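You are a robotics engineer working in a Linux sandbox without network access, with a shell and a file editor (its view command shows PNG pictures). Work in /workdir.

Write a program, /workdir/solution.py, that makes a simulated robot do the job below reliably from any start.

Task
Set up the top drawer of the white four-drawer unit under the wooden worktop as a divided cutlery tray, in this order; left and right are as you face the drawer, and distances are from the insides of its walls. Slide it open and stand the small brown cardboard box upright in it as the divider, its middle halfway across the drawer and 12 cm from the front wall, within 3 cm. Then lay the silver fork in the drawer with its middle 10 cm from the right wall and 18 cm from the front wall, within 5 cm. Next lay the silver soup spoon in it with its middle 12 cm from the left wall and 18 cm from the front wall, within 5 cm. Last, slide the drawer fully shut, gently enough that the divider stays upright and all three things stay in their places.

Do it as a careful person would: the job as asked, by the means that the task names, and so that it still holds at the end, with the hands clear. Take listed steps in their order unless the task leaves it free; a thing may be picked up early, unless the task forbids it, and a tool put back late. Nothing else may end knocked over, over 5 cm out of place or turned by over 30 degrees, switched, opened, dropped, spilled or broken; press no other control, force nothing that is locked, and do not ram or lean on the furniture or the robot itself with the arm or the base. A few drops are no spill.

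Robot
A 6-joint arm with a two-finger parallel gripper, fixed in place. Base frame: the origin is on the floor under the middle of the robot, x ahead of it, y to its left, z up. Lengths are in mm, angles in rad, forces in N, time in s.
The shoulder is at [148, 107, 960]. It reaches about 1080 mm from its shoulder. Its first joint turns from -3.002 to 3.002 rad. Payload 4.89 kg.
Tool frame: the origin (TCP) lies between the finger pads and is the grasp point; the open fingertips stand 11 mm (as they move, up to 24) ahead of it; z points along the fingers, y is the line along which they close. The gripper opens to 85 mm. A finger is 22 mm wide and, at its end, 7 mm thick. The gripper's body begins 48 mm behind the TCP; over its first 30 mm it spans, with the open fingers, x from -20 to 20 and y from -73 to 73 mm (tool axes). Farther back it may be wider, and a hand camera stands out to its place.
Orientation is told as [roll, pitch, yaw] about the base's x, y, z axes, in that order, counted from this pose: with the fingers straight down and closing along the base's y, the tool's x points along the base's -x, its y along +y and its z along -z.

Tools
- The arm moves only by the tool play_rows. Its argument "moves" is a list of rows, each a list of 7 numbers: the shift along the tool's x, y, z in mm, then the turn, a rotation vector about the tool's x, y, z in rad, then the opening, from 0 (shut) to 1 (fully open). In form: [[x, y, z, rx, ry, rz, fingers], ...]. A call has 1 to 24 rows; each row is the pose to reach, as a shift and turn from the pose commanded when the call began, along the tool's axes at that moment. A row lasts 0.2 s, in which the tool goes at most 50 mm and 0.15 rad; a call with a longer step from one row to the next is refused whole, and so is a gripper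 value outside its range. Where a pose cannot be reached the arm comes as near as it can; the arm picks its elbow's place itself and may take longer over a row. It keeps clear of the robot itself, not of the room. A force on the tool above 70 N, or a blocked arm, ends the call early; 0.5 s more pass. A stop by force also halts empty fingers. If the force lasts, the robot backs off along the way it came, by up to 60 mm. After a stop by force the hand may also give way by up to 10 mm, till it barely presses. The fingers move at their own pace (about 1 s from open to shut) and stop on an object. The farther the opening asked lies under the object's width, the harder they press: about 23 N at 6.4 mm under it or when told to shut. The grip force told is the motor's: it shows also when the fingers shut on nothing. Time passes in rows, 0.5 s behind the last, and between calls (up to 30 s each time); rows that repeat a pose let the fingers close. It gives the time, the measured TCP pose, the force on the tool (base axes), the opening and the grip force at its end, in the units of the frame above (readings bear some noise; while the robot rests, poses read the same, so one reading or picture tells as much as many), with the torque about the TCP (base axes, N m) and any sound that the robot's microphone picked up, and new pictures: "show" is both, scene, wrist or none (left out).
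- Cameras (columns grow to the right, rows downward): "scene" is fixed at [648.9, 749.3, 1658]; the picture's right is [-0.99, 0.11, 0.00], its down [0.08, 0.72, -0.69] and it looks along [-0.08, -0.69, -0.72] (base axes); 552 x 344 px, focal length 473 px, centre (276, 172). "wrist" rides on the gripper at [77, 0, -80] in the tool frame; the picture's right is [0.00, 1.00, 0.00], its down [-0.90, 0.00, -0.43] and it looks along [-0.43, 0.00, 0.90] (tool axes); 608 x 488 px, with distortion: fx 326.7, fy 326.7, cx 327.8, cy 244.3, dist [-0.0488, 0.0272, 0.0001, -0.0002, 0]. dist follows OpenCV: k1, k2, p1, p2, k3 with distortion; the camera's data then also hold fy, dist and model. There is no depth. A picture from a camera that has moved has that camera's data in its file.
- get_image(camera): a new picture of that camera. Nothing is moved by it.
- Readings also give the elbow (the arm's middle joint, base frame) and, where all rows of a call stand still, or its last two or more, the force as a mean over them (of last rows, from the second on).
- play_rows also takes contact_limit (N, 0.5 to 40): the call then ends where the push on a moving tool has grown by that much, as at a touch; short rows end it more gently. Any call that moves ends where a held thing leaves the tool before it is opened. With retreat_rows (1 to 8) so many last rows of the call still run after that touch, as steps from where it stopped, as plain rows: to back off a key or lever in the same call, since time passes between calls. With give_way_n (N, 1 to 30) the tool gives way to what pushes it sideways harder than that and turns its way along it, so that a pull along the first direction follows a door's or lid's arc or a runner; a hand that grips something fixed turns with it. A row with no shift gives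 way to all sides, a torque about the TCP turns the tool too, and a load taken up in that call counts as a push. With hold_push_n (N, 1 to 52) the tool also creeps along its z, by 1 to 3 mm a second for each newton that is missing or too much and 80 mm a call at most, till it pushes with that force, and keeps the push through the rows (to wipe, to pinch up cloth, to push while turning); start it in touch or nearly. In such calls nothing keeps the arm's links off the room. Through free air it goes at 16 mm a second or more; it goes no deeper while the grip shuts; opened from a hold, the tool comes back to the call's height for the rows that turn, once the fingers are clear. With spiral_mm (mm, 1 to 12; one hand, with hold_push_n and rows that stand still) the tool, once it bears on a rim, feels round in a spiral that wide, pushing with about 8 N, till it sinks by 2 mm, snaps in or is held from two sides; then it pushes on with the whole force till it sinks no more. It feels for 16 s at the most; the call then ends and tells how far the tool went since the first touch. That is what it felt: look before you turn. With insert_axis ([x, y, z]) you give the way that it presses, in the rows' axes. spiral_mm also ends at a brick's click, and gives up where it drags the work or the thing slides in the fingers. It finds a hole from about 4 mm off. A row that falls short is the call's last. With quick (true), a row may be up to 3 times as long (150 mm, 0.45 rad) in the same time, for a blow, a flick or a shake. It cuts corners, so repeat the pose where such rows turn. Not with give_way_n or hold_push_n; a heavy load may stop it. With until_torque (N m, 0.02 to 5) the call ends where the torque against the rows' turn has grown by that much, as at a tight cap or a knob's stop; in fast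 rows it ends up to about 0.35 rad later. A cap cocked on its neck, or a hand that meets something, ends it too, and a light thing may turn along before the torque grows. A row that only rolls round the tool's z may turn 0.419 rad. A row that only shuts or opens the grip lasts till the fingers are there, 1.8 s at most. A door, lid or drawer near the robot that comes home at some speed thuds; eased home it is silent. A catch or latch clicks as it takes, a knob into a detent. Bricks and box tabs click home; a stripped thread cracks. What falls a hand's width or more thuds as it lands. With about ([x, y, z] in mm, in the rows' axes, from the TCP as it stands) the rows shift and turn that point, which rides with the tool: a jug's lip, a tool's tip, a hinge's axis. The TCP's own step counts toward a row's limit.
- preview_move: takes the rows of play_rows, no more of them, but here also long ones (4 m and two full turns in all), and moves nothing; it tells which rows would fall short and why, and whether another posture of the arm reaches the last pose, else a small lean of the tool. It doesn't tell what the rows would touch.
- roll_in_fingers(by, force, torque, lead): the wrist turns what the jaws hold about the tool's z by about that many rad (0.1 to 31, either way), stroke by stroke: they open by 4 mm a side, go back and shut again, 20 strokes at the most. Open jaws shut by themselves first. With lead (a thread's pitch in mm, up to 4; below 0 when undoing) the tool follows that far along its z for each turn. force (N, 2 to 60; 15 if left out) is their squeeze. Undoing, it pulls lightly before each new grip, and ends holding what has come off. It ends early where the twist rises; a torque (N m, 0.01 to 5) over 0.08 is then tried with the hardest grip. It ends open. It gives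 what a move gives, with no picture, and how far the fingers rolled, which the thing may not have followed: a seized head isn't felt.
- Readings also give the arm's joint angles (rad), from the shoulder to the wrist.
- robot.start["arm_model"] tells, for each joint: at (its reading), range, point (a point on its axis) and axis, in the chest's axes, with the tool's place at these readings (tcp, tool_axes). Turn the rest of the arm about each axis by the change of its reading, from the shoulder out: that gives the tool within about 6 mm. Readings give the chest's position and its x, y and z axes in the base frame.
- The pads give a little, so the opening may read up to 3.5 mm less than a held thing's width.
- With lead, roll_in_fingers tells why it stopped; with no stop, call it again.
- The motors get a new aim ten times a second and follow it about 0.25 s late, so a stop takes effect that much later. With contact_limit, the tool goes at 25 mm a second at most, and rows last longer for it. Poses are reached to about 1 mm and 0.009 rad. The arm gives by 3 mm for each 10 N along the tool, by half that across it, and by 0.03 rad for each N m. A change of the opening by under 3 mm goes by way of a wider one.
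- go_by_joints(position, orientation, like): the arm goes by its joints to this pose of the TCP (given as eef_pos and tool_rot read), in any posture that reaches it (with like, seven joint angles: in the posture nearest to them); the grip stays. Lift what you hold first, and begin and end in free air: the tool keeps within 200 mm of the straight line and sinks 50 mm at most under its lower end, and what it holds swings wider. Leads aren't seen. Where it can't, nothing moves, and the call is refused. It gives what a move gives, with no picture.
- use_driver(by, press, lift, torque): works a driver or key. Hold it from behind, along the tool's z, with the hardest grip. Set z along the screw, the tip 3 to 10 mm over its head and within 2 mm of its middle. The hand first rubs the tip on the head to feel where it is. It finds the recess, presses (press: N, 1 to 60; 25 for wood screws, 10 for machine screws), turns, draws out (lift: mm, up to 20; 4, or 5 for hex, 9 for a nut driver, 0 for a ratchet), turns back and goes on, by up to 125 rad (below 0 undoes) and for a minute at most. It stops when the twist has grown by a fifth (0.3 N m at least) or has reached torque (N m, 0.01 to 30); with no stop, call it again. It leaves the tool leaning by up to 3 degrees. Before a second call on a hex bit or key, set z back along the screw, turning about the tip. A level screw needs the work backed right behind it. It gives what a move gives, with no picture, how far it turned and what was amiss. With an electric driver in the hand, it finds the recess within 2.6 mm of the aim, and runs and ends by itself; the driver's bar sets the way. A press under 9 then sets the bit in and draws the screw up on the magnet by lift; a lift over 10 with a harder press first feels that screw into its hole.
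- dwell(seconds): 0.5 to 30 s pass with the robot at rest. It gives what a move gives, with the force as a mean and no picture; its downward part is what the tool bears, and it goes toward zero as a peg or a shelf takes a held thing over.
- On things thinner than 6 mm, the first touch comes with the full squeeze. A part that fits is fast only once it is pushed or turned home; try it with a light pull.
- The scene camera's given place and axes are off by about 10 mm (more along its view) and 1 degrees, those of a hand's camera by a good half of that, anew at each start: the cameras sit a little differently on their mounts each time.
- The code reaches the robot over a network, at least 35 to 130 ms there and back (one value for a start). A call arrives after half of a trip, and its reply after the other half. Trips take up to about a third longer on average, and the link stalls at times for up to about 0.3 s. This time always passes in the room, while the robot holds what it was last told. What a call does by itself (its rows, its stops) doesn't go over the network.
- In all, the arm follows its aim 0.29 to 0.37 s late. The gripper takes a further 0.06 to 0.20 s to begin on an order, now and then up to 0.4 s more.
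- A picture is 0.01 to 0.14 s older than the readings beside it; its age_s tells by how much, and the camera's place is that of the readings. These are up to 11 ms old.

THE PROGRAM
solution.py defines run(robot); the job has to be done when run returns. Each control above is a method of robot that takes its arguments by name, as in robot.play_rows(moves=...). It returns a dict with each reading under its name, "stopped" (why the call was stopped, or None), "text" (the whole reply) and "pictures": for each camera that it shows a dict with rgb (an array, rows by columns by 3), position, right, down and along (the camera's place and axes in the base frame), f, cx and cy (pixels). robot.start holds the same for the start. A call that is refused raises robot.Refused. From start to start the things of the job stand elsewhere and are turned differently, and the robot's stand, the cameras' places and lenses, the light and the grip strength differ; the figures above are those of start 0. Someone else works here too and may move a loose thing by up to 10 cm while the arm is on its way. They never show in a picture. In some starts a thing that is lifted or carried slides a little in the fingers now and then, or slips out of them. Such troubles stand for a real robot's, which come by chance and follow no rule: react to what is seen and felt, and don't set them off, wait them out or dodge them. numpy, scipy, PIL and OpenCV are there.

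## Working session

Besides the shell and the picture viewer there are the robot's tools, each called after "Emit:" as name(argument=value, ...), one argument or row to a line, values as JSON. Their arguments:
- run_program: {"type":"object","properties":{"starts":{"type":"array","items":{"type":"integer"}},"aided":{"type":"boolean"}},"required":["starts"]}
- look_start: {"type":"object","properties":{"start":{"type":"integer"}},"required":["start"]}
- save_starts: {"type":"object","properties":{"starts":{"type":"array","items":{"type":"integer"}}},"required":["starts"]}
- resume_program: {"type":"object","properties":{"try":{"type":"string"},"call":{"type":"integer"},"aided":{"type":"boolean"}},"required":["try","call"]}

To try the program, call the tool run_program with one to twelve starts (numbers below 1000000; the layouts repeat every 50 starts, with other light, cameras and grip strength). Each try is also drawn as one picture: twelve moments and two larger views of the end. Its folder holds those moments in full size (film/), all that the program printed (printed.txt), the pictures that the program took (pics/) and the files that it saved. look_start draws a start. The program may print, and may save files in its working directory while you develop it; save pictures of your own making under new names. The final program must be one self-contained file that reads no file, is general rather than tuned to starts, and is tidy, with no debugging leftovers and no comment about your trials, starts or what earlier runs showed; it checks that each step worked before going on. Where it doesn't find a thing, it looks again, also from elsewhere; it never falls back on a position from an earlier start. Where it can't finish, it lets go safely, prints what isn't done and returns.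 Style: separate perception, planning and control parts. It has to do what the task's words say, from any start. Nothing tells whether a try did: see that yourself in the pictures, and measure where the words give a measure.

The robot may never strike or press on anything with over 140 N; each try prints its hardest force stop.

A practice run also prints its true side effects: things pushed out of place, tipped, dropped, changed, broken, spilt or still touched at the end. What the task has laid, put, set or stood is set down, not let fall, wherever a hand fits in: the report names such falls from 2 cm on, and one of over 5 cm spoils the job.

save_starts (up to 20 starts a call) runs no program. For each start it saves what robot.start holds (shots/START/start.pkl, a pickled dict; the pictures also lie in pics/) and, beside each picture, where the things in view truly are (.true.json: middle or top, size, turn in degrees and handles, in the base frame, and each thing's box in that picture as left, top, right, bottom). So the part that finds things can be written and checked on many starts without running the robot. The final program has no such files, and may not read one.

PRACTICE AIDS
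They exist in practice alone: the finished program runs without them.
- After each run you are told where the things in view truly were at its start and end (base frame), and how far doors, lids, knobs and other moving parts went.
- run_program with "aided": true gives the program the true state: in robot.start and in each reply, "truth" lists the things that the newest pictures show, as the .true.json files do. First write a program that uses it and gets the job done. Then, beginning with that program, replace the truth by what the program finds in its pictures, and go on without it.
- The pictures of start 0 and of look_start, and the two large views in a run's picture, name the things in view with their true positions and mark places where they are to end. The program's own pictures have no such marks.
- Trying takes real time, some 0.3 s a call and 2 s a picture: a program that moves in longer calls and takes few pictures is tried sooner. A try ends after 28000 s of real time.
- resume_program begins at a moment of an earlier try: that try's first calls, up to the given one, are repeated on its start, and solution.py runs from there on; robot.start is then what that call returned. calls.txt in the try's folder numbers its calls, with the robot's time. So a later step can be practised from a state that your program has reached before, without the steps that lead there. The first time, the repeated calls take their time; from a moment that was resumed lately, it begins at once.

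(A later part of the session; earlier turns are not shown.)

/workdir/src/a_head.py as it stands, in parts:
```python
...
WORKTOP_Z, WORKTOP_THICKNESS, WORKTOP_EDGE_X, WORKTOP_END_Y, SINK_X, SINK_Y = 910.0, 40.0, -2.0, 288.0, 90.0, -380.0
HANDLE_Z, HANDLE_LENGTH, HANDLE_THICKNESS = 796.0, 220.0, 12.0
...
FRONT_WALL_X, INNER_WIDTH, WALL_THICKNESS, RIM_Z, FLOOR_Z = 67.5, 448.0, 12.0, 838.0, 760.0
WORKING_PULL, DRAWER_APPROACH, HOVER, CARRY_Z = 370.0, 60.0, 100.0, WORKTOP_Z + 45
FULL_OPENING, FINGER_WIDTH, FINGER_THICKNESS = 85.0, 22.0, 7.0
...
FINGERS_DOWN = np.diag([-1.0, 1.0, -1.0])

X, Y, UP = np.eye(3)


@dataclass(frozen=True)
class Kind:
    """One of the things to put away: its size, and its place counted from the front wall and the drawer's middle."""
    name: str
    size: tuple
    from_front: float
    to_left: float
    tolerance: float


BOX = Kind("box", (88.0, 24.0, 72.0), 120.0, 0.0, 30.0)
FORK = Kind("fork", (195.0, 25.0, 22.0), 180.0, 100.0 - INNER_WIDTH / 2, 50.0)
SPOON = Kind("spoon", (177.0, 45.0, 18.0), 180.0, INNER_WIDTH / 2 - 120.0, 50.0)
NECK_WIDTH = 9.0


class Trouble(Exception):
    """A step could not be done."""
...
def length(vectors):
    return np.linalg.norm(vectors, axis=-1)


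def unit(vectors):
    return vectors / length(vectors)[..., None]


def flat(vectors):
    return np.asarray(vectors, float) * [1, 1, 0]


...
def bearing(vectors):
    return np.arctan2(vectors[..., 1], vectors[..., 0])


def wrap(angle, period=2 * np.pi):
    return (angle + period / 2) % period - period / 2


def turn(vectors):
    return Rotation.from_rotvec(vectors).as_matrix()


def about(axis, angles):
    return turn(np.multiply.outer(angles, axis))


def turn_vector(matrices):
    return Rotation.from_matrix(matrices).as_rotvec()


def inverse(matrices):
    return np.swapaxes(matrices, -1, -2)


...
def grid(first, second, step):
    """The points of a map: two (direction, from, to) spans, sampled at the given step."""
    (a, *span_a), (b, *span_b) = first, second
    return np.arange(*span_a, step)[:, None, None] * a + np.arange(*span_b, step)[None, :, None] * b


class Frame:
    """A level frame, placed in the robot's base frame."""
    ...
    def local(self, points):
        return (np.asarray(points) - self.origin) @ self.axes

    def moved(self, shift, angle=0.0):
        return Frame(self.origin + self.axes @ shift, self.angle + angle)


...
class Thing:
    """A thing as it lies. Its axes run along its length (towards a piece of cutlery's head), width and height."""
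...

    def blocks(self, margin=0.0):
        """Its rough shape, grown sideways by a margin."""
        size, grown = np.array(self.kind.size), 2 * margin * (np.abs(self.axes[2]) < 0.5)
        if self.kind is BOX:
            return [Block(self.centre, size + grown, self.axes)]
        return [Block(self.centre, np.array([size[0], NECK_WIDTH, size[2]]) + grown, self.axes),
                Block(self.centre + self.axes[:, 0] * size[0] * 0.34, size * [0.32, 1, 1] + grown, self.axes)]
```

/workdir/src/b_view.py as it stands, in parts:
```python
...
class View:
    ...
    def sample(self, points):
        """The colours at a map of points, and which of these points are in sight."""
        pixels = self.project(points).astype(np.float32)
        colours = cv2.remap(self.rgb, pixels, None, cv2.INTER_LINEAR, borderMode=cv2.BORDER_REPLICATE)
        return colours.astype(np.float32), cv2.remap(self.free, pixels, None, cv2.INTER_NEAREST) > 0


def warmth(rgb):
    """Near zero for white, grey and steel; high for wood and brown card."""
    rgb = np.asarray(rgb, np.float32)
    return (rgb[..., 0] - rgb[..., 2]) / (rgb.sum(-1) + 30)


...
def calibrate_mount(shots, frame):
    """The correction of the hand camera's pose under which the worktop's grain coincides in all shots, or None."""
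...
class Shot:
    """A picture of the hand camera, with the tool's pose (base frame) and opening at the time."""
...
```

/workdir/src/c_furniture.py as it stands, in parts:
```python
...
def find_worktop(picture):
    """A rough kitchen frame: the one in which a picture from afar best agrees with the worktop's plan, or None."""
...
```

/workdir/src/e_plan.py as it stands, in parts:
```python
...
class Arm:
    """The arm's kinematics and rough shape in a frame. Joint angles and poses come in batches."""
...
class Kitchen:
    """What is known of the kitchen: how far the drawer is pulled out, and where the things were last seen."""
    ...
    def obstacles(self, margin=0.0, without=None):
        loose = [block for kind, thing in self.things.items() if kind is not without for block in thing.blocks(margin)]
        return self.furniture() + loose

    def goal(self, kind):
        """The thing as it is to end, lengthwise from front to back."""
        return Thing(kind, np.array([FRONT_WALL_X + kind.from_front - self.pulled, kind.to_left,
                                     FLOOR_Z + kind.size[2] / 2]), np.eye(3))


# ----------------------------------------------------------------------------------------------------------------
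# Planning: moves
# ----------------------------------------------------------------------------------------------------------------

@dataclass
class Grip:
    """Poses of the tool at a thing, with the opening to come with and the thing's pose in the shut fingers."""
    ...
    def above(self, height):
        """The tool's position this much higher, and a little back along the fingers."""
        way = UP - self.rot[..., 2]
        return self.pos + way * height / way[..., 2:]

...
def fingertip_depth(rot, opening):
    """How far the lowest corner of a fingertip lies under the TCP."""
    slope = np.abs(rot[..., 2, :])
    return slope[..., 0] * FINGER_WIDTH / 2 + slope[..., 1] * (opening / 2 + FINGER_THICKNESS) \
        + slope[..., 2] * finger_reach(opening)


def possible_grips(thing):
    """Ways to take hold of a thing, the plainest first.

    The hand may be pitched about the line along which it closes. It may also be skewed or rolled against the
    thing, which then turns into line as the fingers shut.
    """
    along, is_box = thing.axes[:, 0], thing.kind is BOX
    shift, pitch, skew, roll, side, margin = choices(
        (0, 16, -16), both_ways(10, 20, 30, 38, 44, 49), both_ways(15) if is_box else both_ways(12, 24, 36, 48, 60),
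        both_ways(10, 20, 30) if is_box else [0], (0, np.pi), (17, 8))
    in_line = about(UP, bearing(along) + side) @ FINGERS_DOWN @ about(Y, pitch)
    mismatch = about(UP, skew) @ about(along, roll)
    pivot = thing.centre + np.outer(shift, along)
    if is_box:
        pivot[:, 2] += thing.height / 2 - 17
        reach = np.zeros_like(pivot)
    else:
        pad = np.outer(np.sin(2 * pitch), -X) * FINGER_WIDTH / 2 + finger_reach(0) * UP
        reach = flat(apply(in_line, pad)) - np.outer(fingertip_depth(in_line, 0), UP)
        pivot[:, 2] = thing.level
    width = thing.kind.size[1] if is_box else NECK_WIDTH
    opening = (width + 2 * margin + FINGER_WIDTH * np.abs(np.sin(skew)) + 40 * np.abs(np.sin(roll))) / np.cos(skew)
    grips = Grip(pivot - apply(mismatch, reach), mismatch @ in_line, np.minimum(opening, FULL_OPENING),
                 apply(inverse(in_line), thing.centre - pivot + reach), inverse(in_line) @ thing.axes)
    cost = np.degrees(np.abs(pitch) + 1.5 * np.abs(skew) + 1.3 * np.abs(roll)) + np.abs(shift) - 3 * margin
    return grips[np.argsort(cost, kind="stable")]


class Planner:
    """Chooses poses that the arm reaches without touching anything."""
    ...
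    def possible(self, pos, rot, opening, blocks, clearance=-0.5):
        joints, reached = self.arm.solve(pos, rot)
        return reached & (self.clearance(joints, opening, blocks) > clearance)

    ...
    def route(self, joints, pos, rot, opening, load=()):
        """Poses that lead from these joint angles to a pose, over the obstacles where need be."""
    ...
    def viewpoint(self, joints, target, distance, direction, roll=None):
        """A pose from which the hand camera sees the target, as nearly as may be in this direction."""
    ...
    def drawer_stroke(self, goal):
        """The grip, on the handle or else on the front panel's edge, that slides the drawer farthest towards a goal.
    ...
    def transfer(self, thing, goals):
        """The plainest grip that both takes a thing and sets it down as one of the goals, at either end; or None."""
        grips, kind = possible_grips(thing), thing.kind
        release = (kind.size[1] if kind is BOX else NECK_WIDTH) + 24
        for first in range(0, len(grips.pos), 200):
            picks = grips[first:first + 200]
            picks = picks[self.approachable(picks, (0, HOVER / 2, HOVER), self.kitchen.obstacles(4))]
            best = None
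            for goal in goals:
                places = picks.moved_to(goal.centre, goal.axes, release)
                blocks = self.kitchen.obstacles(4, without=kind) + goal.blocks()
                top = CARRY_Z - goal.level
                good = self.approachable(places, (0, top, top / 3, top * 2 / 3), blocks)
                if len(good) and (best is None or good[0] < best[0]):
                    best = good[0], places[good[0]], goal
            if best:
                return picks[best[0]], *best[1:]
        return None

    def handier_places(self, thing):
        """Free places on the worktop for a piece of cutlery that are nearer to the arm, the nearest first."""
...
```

```bash
cd /workdir; cat >> src/c_furniture.py <<'E'
def border_points(views, inward, offset, span):
    """Points on a border of the worktop, which is expected at this offset along its inward direction."""
    points = []
    for view in views:
        level = WORKTOP_Z - WORKTOP_THICKNESS * (view.position @ inward < offset)
        strip = grid((np.abs(np.cross(UP, inward)), *span), (inward, offset - 100, offset + 100), 1.0)[::5] + level * UP
        rgb, seen = view.sample(strip)
        rise = np.gradient(cv2.GaussianBlur(warmth(rgb), (0, 0), 1.5), axis=1)
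        rise *= cv2.erode(seen.astype(np.uint8), np.ones((1, 31), np.uint8), borderValue=0)
        points += [line[row.argmax()] for line, row in zip(strip, rise) if row.max() > 0.01]
    return np.reshape(points, (-1, 3))


def fit_line(along, across, slopes):
    """The straight line that most points lie on, as (offset, slope), or None."""
    counts, edges = zip(*(np.histogram(across - slope * along, np.arange(-400, 400, 3.0)) for slope in slopes))
    row, cell = np.unravel_index(np.argmax(counts), np.shape(counts))
    offset, slope = edges[row][cell] + 1.5, slopes[row]
    for band in (5, 4, 3):
        near = np.abs(across - offset - slope * along) < band
        if near.sum() < 20:
            return None
        slope = np.polyfit(along[near], across[near], 1)[0] if len(slopes) > 1 else slope
        offset = np.mean(across[near] - slope * along[near])
    return offset, slope


def refine_frame(shots, frame, mount):
    """The kitchen frame from the worktop's front edge and left end in close pictures, or None."""
    edge = border_points([shot.view(frame, mount) for shot in shots], X, WORKTOP_EDGE_X, (-450, 220))
    line = fit_line(edge[:, 1], edge[:, 0], np.arange(-0.08, 0.08, 0.003))
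    if line is None:
        return None
    frame = frame.moved((line[0] - WORKTOP_EDGE_X) * X, -np.arctan(line[1]))
    end = border_points([shot.view(frame, mount) for shot in shots], -Y, -WORKTOP_END_Y, (10, 320))
    line = fit_line(end[:, 0], end[:, 1], [0.0])
    return line and frame.moved((line[0] - WORKTOP_END_Y) * Y)


E
cat > src/d_things.py <<'E'
def find_things(view, kitchen):
    return {}


E
cat > src/f_hand.py <<'E'
# ----------------------------------------------------------------------------------------------------------------
# Control: the hand
# ----------------------------------------------------------------------------------------------------------------

class Hand:
    """Moves the tool, works the fingers and takes pictures. Poses are given in its frame."""

    def __init__(self, robot):
        self.robot, self.reading, self.frame = robot, robot.start, Frame()
        self.opening = FULL_OPENING

    def pose_in(self, frame):
        rot = Rotation.from_euler("xyz", self.reading["tool_rot"]).as_matrix() @ FINGERS_DOWN
        return frame.local(self.reading["eef_pos"]), frame.axes.T @ rot

    @property
    def pos(self):
        return self.pose_in(self.frame)[0]

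    @property
    def rot(self):
        return self.pose_in(self.frame)[1]

    @property
    def joints(self):
        return np.array(self.reading["joint angles"])[length(self.robot.start["arm_model"]["axis"]) > 0.5]

    @property
    def width(self):
        return self.reading["grip_width"]

    def picture(self, camera):
        return self.robot.get_image(camera=camera)["pictures"][camera]

    def shot(self):
        return Shot(self.picture("wrist"), *self.pose_in(Frame()), self.width)

    def play(self, poses, **options):
        """Go through the poses, a row for each. Tells why the robot stopped early, if it did."""
        for first in range(0, len(poses), 24):
            start, axes = self.pos, self.rot
            rows = [np.r_[(pos - start) @ axes, turn_vector(axes.T @ rot), self.opening / FULL_OPENING].tolist()
                    for pos, rot in poses[first:first + 24]]
            try:
                self.reading = self.robot.play_rows(moves=rows, **options)
            except self.robot.Refused as refusal:
                raise Trouble(f"a move was refused ({refusal})") from None
            if self.reading["stopped"]:
                return self.reading["stopped"]
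        return None

    def follow(self, path, step=35.0):
        """Go along a path of closely set poses, by about so many mm a row, and check that its end is reached."""
        places, axes = (np.array(part) for part in zip((self.pos, self.rot), *path))
        turns = length(turn_vector(inverse(axes[:-1]) @ axes[1:]))
        way = np.cumsum(np.maximum(length(np.diff(places, axis=0)) / step, turns / 0.11))
        marks = np.searchsorted(way, np.linspace(0, way[-1], int(way[-1]) + 2)[1:-1])
        stopped = self.play([path[mark] for mark in marks] + path[-1:])
        if stopped:
            raise Trouble(f"a move was cut short ({stopped})")
        if length(self.pos - places[-1]) > 10 or length(turn_vector(self.rot.T @ axes[-1])) > 0.06:
            raise Trouble("the arm fell short of a pose")

    def straight(self, pos, rot=None, count=200):
        start, axes = self.pos, self.rot
        swing = np.zeros(3) if rot is None else turn_vector(axes.T @ rot)
        return [(start + (pos - start) * share, axes @ turn(swing * share)) for share in np.arange(1, count + 1) / count]

    def line(self, pos, rot=None, step=25.0):
        self.follow(self.straight(pos, rot), step)

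    def feel(self, pos, rot=None, force=3.0, step=5.0):
        """Go slowly towards a pose, till something is touched. Tells whether something was."""
        count = int(length(pos - self.pos) / step) + 1
        return self.play(self.straight(pos, rot, count), contact_limit=force) is not None

    def grip(self, opening):
        self.opening = float(opening)
        self.play([(self.pos, self.rot)])


E
cat > src/g_job.py <<'E'
# ----------------------------------------------------------------------------------------------------------------
# Control: the job
# ----------------------------------------------------------------------------------------------------------------

class Job:
    """The steps of the job. Each checks that it worked, and raises Trouble where it can't be done."""

    def __init__(self, robot):
        self.start, self.hand, self.kitchen = robot.start, Hand(robot), Kitchen()
        self.mount, self.planner, self.handle_z, self.shut_x = np.zeros(6), None, HANDLE_Z, None

    def use_frame(self, frame):
        self.hand.frame, self.planner = frame, Planner(Arm(self.start, frame), self.kitchen)

    def travel(self, pos, rot, load=()):
        self.hand.follow(self.planner.route(self.hand.joints, pos, rot, self.hand.width, load), 22.0 if load else 35.0)

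    def look_at(self, target, distance, direction, roll=None):
        self.hand.opening = FULL_OPENING
        self.travel(*self.planner.viewpoint(self.hand.joints, np.array(target), distance, np.array(direction), roll))
        return self.hand.shot()

    def view_of(self, shot):
        return shot.view(self.hand.frame, self.mount)

    def notice(self, shot):
        """Note the things that a shot shows, and give them."""
        seen = find_things(self.view_of(shot), self.kitchen)
        self.kitchen.things.update(seen)
        return seen

    # Finding the furniture

    def find_furniture(self):
        for rise in (0, 80, 80):
            self.hand.line(self.hand.pos + rise * UP)
            frame = find_worktop(self.hand.picture("scene")) or find_worktop(self.hand.picture("wrist"))
            if frame:
                return self.survey(frame)
        raise Trouble("the worktop wasn't found")

    def survey(self, rough):
        """Look at the worktop from several sides, to true up the hand camera and the kitchen frame."""
        self.use_frame(rough)
        shots = []
        for x, y, direction, roll in SURVEY:
            shots.append(self.look_at([x, y, WORKTOP_Z], 340, direction, roll))
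            mount = calibrate_mount(shots, rough) if len(shots) >= 4 else None
            frame = None if mount is None else refine_frame(shots, rough, mount)
            if frame:
                self.mount = mount
                self.use_frame(frame)
                for shot in shots:
                    self.notice(shot)
                return
        raise Trouble("the worktop couldn't be measured")

    # The drawer

    def open_drawer(self):
        self.look_at([0, 0, HANDLE_Z], 260, [1, 0, -0.45])
        self.slide_drawer(WORKING_PULL)
        self.look_at([FRONT_WALL_X - WORKING_PULL / 2 - 60, 0, FLOOR_Z], 450, [0.1, 0, -1])

    def shut_drawer(self):
        self.slide_drawer(0.0)

    def slide_drawer(self, goal):
        for _ in range(5):
            grip, width, pulled = self.planner.drawer_stroke(goal)
            self.hand.opening = grip.opening
            self.travel(grip.pos - DRAWER_APPROACH * grip.rot[:, 2], grip.rot)
            try:
                self.stroke(grip, width, pulled)
            finally:
                self.hand.grip(grip.opening)
                self.hand.line(self.hand.pos - DRAWER_APPROACH * self.hand.rot[:, 2], step=12)
            if abs(self.kitchen.pulled - goal) < 6:
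                return
        raise Trouble("the drawer didn't go all the way")

    def stroke(self, grip, width, pulled):
        """Take hold of the drawer and slide it; the last of the way home goes by feel."""
        hand, kitchen = self.hand, self.kitchen
        hand.shot()
        if hand.feel(grip.pos, grip.rot):
            raise Trouble("something is in the way of the drawer's grip")
        hand.grip(0)
        if abs(hand.width - width) > 4:
            raise Trouble("the fingers didn't get hold of the drawer")
        home = hand.pos + kitchen.pulled * X
        try:
            hand.line(home - max(pulled, 20) * X, step=12)
            if pulled == 0 and not hand.feel(home + 12 * X, force=9, step=2):
                raise Trouble("the drawer's stop wasn't felt")
        finally:
            kitchen.pulled = max(0.0, home[0] - hand.pos[0])
        if abs(hand.width - width) > 4:
            raise Trouble("the drawer slipped from the fingers")

    # The things

    def search(self, kind):
        """Look for a thing where it should be, then all over the worktop and the drawer, from several sides."""
        last = self.kitchen.things.pop(kind, None)
        spots = [(150, -150, WORKTOP_Z), (FRONT_WALL_X + 160 - self.kitchen.pulled, 0, FLOOR_Z),
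                 (300, -250, WORKTOP_Z), (150, 80, WORKTOP_Z)]
        looks = [(last.centre, 300, -UP)] if last else []
        looks += [(spot, 380, side - UP) for side in (0 * X, 0.5 * X, 0.5 * Y, -0.5 * Y) for spot in spots]
        for look in looks:
            if kind in self.notice(self.look_at(*look)):
                return self.kitchen.things[kind]
        raise Trouble(f"the {kind.name} wasn't found")

    def put_away(self, kind):
        thing = self.kitchen.things.get(kind) or self.search(kind)
        for _ in range(8):
            if self.kitchen.in_place(thing):
                return
            try:
                self.move(thing)
            except Trouble as trouble:
                print(f"The {kind.name} needs another go: {trouble}.")
                self.let_go(kind)
            thing = self.search(kind)
        if not self.kitchen.in_place(thing):
            raise Trouble(f"the {kind.name} couldn't be brought to its place")

    def move(self, thing):
        pick, place, goal = self.come_over(thing)
        self.take(thing.kind, pick)
        self.carry(pick, place, goal)
        self.set_down(place, goal)

    def come_over(self, thing):
        """Bring the open hand over a thing and see that it still lies there. Gives the plan for moving it."""
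        for tolerance in (5, 6, 8, 10):
            pick, place, goal = self.planner.next_move(thing)
            self.hand.opening = pick.opening
            self.travel(pick.above(HOVER), pick.rot)
            seen = self.notice(self.hand.shot()).get(thing.kind)
            if seen is None:
                raise Trouble("it is no longer there")
            if seen.gap_to(thing) < tolerance:
                return replace(pick, pos=pick.pos + seen.centre - thing.centre), place, goal
            thing = seen
        raise Trouble("its place is unsure")

    def take(self, kind, pick):
        hand, level = self.hand, self.kitchen.things[kind].level
        if hand.feel(pick.pos if kind is BOX else pick.above(8), pick.rot):
            raise Trouble("the hand met something on its way down")
        if kind is not BOX:
            growth = fingertip_depth(pick.rot, 0) - fingertip_depth(pick.rot, pick.opening)
            hand.feel(pick.pos - (growth + 6) * UP, pick.rot, force=2.5, step=2)
            height = hand.pos[2] + growth + 1
            if height > pick.pos[2] + 6:
                raise Trouble("the fingers came down on something")
            hand.line(flat(pick.pos) + height * UP, pick.rot)
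        hand.shot()
        hand.grip(0)
        self.check_held(kind)
        hand.line(pick.above(CARRY_Z - level), step=10)
        del self.kitchen.things[kind]
        hand.shot()
        self.check_held(kind)

    def check_held(self, kind):
        if abs(self.hand.width - kind.grip_width) > 4:
            raise Trouble("it isn't properly in the fingers")

    def carry(self, pick, place, goal):
        load = pick.load(goal.kind)
        for pos, rot in self.planner.carrying_poses(self.hand.pos, pick, place, goal):
            self.travel(pos, rot, load)
            self.check_held(goal.kind)
        self.hand.shot()

    def set_down(self, place, goal):
        """Lower the held thing till it rests, and let go of it."""
        hand = self.hand
        if not hand.feel(place.above(10), place.rot):
            hand.feel(place.pos - 12 * UP, place.rot, force=2.5, step=2)
        self.check_held(goal.kind)
        if hand.pos[2] > place.pos[2] + 4:
            hand.feel(place.pos - 12 * UP, place.rot, force=7, step=2)
        if hand.pos[2] > place.pos[2] + 18:
            raise Trouble("it came to rest too high")
        hand.shot()
        hand.grip(place.opening)
        self.kitchen.things[goal.kind] = goal
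        hand.line(place.above(HOVER), step=15)

    def let_go(self, kind):
        """Set down whatever may still be in the fingers, and lift the hand clear."""
        hand = self.hand
        if hand.opening == 0 and hand.width > 1.5:
            hand.feel(flat(hand.pos) + FLOOR_Z * UP, force=4)
        if hand.opening == 0:
            hand.grip(hand.width + 24)
        if hand.pos[2] < CARRY_Z + 60:
            hand.line(Grip(hand.pos, hand.rot, hand.width).above(60), step=15)

    def check_tray(self):
        """See that all three things are in their places, and put right what isn't."""
        for kind in (BOX, FORK, SPOON):
            self.search(kind)
            self.put_away(kind)


def run(robot):
    job = Job(robot)
    steps = [("finding the drawer unit", job.find_furniture),
             ("opening the drawer", job.open_drawer),
             ("standing the box in it", lambda: job.put_away(BOX)),
             ("laying the fork in it", lambda: job.put_away(FORK)),
             ("laying the spoon in it", lambda: job.put_away(SPOON)),
             ("checking the tray", job.check_tray),
             ("shutting the drawer", job.shut_drawer)]
    for done, (_, step) in enumerate(steps):
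        try:
            step()
        except Trouble as trouble:
            print(f"Stopped: {trouble}. Not done: {', '.join(name for name, _ in steps[done:])}.")
            return
    print("The cutlery tray is set up and the drawer is shut.")
E
python - <<'E'
p='/workdir/src/a_head.py'; s=open(p).read()
s=s.replace('''    size: tuple
    from_front''','''    size: tuple
    grip_width: float
    from_front''')
s=s.replace('72.0), 120.0','72.0), 24.0, 120.0').replace('22.0), 180.0','22.0), 9.0, 180.0').replace('18.0), 180.0','18.0), 9.0, 180.0').replace("NECK_WIDTH = 9.0\n","")
s=s.replace("[size[0], NECK_WIDTH, size[2]]","[size[0], self.kind.grip_width, size[2]]")
s=s.replace('''    def blocks(self, margin''','''    def gap_to(self, other):
        """How far it lies from another sighting of it, with a degree of turn counted as a mm."""
        angle = wrap(bearing(self.axes[:, 0]) - bearing(other.axes[:, 0]), np.pi)
        return max(length(self.centre - other.centre), abs(np.degrees(angle)))

    def blocks(self, margin''')
s=s.replace("X, Y, UP = np.eye(3)\n",'''X, Y, UP = np.eye(3)

# Looks at the worktop: the spot looked at, the viewing direction and the roll of the wrist.
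SURVEY = [(130, -170, (0.1, 0.35, -1), 0.0), (90, 90, (0, 0, -1), 1.6), (110, -40, (0.5, 0, -1), -0.3),
          (150, -130, (0, -0.3, -1), -1.6), (90, 120, (0.3, 0.3, -1), 0.6), (90, 0, (0, 0, -1), -2.4),
          (60, -100, (0.3, -0.3, -1), 2.2)]
''')
open(p,'w').write(s)
p='/workdir/src/e_plan.py'; s=open(p).read()
s=s.replace('''    width = thing.kind.size[1] if is_box else NECK_WIDTH
    opening = (width + 2''','''    width = thing.kind.grip_width
    opening = (width + 2''')
s=s.replace('''        release = (kind.size[1] if kind is BOX else NECK_WIDTH) + 24
''','').replace("goal.axes, release)","goal.axes, kind.grip_width + 24)")
s=s.replace('''FLOOR_Z + kind.size[2] / 2]), np.eye(3))
''','''FLOOR_Z + kind.size[2] / 2]), np.eye(3))

    def in_place(self, thing):
        """Whether a thing is the right way up and well within its tolerance."""
        miss = length(thing.centre - self.goal(thing.kind).centre)
        return thing.axes[2, 2] > 0.9 and miss < 0.6 * thing.kind.tolerance
''')
s=s.rstrip('\n')+'''

    def next_move(self, thing):
        """How to bring a thing to its place, or else to where that will be possible."""
        goal = self.kitchen.goal(thing.kind)
        plan = self.transfer(thing, [goal, replace(goal, axes=about(UP, np.pi))]) \\
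            or self.transfer(thing, self.handier_places(thing))
        if plan is None:
            raise Trouble("there is no way to take hold of it")
        return plan

    def carrying_poses(self, pos, pick, place, goal):
        """Poses by which a lifted thing gets over its goal, with the worktop or the drawer always under it."""
        end = place.above(CARRY_Z - goal.level)
        crossing = np.interp(WORKTOP_EDGE_X, [end[0], pos[0]], [end[1], pos[1]])
        via = pos + (np.clip(pos[1], -130, 130) - pos[1]) * Y
        detour = end[0] < WORKTOP_EDGE_X < pos[0] and abs(crossing) > 150 \\
            and self.possible(via[None], pick.rot[None], 0.0, self.kitchen.obstacles())[0]
        return [(via, pick.rot)] * bool(detour) + [(end, place.rot)]


'''
open(p,'w').write(s)
E
cat > dev/hook.py <<'E'


# ---- development hook ----
import pickle as _pickle, time as _time, traceback as _tb
_job_run, _Job = run, Job
_S = dict(truth=None, job=None, frame=None, shots=[], log=[])
_NAMES = {'stock cube box': BOX, 'fork': FORK, 'soup spoon': SPOON}
def _log(*a):
    _S['log'].append(' '.join(map(str, a)))
def _r(v): return np.round(v, 1).tolist()
def _true_frame(ts):
    D = [t for t in ts if t['name'] == 'top drawer'][0]
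    a = -unit(np.array(D['axis'], float))
    return Frame(np.array([*D['handles'][0][:2], 0.]) + a * D['now'], np.round(bearing(a) / (np.pi / 4)) * np.pi / 4)
def _where():
    return '>'.join(f.name for f in _tb.extract_stack() if f.name in vars(_Job))
class _Spy:
    def __init__(self, robot):
        self.robot, self.start, self.Refused, self.n = robot, robot.start, robot.Refused, 0
    def play_rows(self, **k):
        self.n += 1
        r = self.robot.play_rows(**k); f = _S['job'].hand.frame
        extra = [l for l in r['text'].split('\n') if not l.startswith(('time', 'eef', 'tool_rot', 'force:', 'moment', 'grip_w', 'finger_f', 'joint', 'elbow', 'chest', 'pictures', 'mean f', 'stopped'))]
        _log(self.n, r['time'], _where(), len(k['moves']), k.get('contact_limit', ''), 'pos', _r(f.local(r['eef_pos'])), 'F', _r(np.array(r['force']) @ f.axes), 'w', r['grip_width'], 'ff', r['finger_force'], (r['stopped'] or '')[:110], extra or '')
        return r
    def get_image(self, **k):
        self.n += 1
        r = self.robot.get_image(**k); h = _S['job'].hand; pic = dict(r['pictures'][k['camera']])
        _S['truth'] = r.get('truth'); _S.setdefault('by_id', {})[id(r['pictures'][k['camera']])] = r.get('truth')
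        _S.setdefault('keep', []).append(r)
        pic['png'] = cv2.imencode('.png', np.asarray(pic.pop('rgb'), np.uint8))[1]
        _S['shots'].append(dict(n=self.n, cam=k['camera'], pic=pic, pose=h.pose_in(Frame()), width=h.width, truth=r.get('truth'), where=_where(),
                                frame=(h.frame.origin, h.frame.angle), mount=_S['job'].mount, pulled=_S['job'].kitchen.pulled))
        _log(self.n, 'shot', len(_S['shots']) - 1, k['camera'], _where(), [(t['name'][:5], _r(h.frame.local(t['centre'])), round(np.degrees(wrap(np.radians(t['yaw']) - h.frame.angle))), t['tilt']) for t in r.get('truth') or [] if t['name'] in _NAMES])
        return r
class Job(_Job):
    def __init__(self, robot):
        super().__init__(robot); _S['job'] = self
    def use_frame(self, frame):
        super().use_frame(frame)
        if _S['frame'] is not None:
            _log('FRAME error', _r(_S['frame'].local(frame.origin)), round(np.degrees(wrap(frame.angle - _S['frame'].angle)), 2), 'mount', _r(self.mount[:3]), np.round(np.degrees(self.mount[3:]), 2).tolist())
    def notice(self, shot):
        ts = _S['by_id'].get(id(shot.picture)); f = self.hand.frame
        if STUB and ts is not None:
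            seen = {}
            for t in ts:
                if t['name'] in _NAMES:
                    k = _NAMES[t['name']]; c = f.local(t['centre'])
                    c[2] = (WORKTOP_Z if c[2] > 880 else FLOOR_Z) + k.size[2] / 2
                    seen[k] = Thing(k, c, about(UP, np.radians(t['yaw']) - f.angle))
            self.kitchen.things.update(seen)
        else:
            seen = super().notice(shot)
        _log('  SEEN', [(k.name, _r(t.centre), round(np.degrees(bearing(t.axes[:, 0]))), round(t.height)) for k, t in seen.items()])
        return seen
    def come_over(self, thing):
        pick, place, goal = super().come_over(thing); y = pick.rot[:, 1]; t = self.kitchen.things[thing.kind]
        _log('  PLAN', thing.kind.name, f"lean{np.degrees(np.arccos(-pick.rot[2,2])):.0f} roll{np.degrees(np.arcsin(abs(y[2]))):.0f} skew{np.degrees(np.arcsin(abs(unit(flat(y))@t.axes[:,0]))):.0f} w{pick.opening:.0f}", 'pick', _r(pick.pos), 'place', _r(place.pos), 'goal', _r(goal.centre))
        return pick, place, goal
def run(robot):
    if robot.start.get('truth'):
        _S['frame'] = _true_frame(robot.start['truth'])
    t0 = _time.process_time()
    try:
        _job_run(_Spy(robot))
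    finally:
        _log('cpu', round(_time.process_time() - t0))
        open('log.txt', 'w').write('\n'.join(_S['log']) + '\n')
        _pickle.dump(_S['shots'], open('shots.pkl', 'wb'))
E
cat > build.sh <<'E'
#!/bin/bash
# ./build.sh stub | dev | final
cd /workdir
cat src/[a-z]_*.py > solution.py
case $1 in
  stub) (cat dev/hook.py; echo "STUB = True") >> solution.py;;
  dev) (cat dev/hook.py; echo "STUB = False") >> solution.py;;
esac
python -m py_compile solution.py && wc -l solution.py
E
chmod +x build.sh; ./build.sh stub
```

```text
1094 solution.py
```

Emit:
run_program(
  starts=[12,7],
  aided=true,
)

```text
start 12: the program ran to its end; ended at 346 s after 164 calls; force stops 0; side effects: none; picture: runs/010_start12/film.png
truly, at the start (base frame, mm): top drawer middle [606.0, 946.0, 778.0], slid to 0.0 (shut 0.0, open 475.0); stock cube box middle [558.0, 798.0, 946.0], turned -45.0 degrees; fork middle [607.0, 897.0, 921.0], turned -30.0 degrees; soup spoon middle [658.0, 642.0, 919.0], turned -129.0 degrees
truly, at the end (base frame, mm): top drawer middle [606.0, 946.0, 778.0], slid to 0.0 (shut 0.0, open 475.0); second drawer middle [606.0, 946.0, 635.0], slid to 0.0 (shut 0.0, open 475.0); kettle switch middle [602.0, 1086.0, 948.0], turned to 0.0 degrees (shut 0.0, open 14.0); third drawer middle [606.0, 946.0, 491.0], slid to 0.0 (shut 0.0, open 475.0)
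truly, parts that move: top drawer slides from 0 (shut) to 475 (open) mm: 0 at the start, 0 to 371.8 on the way, 0 at the end; kettle switch turns from 0 (shut) to 14 (open) degrees: 0 at the start, 0 to 0 on the way, 0 at the end; second drawer slides from 0 (shut) to 475 (open) mm: 0 at the start, 0 to 0 on the way, 0 at the end; third drawer slides from 0 (shut) to 475 (open) mm: 0 at the start, 0 to 0 on the way, 0 at the end
The fork needs another go: a move was cut short (stopped in row 10: the held thing left the tool; the commanded pose is now the measured one).
The fork needs another go: it isn't properly in the fingers.
The spoon needs another go: a move was cut short (stopped in row 10: the held thing left the tool; the commanded pose is now the measured one).
The cutlery tray is set up and the drawer is shut.

start 7: the program ran to its end; ended at 266 s after 122 calls; force stops 0; side effects: none; picture: runs/010_start7/film.png
truly, at the start (base frame, mm): top drawer middle [997.0, 41.0, 778.0], slid to 0.0 (shut 0.0, open 475.0); stock cube box middle [812.0, -158.0, 946.0], turned -90.0 degrees; fork middle [942.0, 21.0, 921.0], turned -76.0 degrees; soup spoon middle [1072.0, -230.0, 919.0], turned -5.0 degrees
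truly, at the end (base frame, mm): top drawer middle [997.0, 41.0, 778.0], slid to -0.0 (shut 0.0, open 475.0); second drawer middle [997.0, 41.0, 635.0], slid to 0.0 (shut 0.0, open 475.0); kettle switch middle [1093.0, 143.0, 948.0], turned to 0.0 degrees (shut 0.0, open 14.0); third drawer middle [997.0, 41.0, 491.0], slid to 0.0 (shut 0.0, open 475.0)
truly, parts that move: top drawer slides from 0 (shut) to 475 (open) mm: 0 at the start, 0 to 366.2 on the way, -0 at the end; kettle switch turns from 0 (shut) to 14 (open) degrees: 0 at the start, 0 to 0 on the way, 0 at the end; kettle lid turns from 0 (shut) to 82 (open) degrees: -0 at the start, -0 to -0 on the way, -0 at the end; second drawer slides from 0 (shut) to 475 (open) mm: 0 at the start, 0 to 0 on the way, 0 at the end; third drawer slides from 0 (shut) to 475 (open) mm: 0 at the start, 0 to 0 on the way, 0 at the end
The spoon needs another go: it isn't properly in the fingers.
The cutlery tray is set up and the drawer is shut.
```

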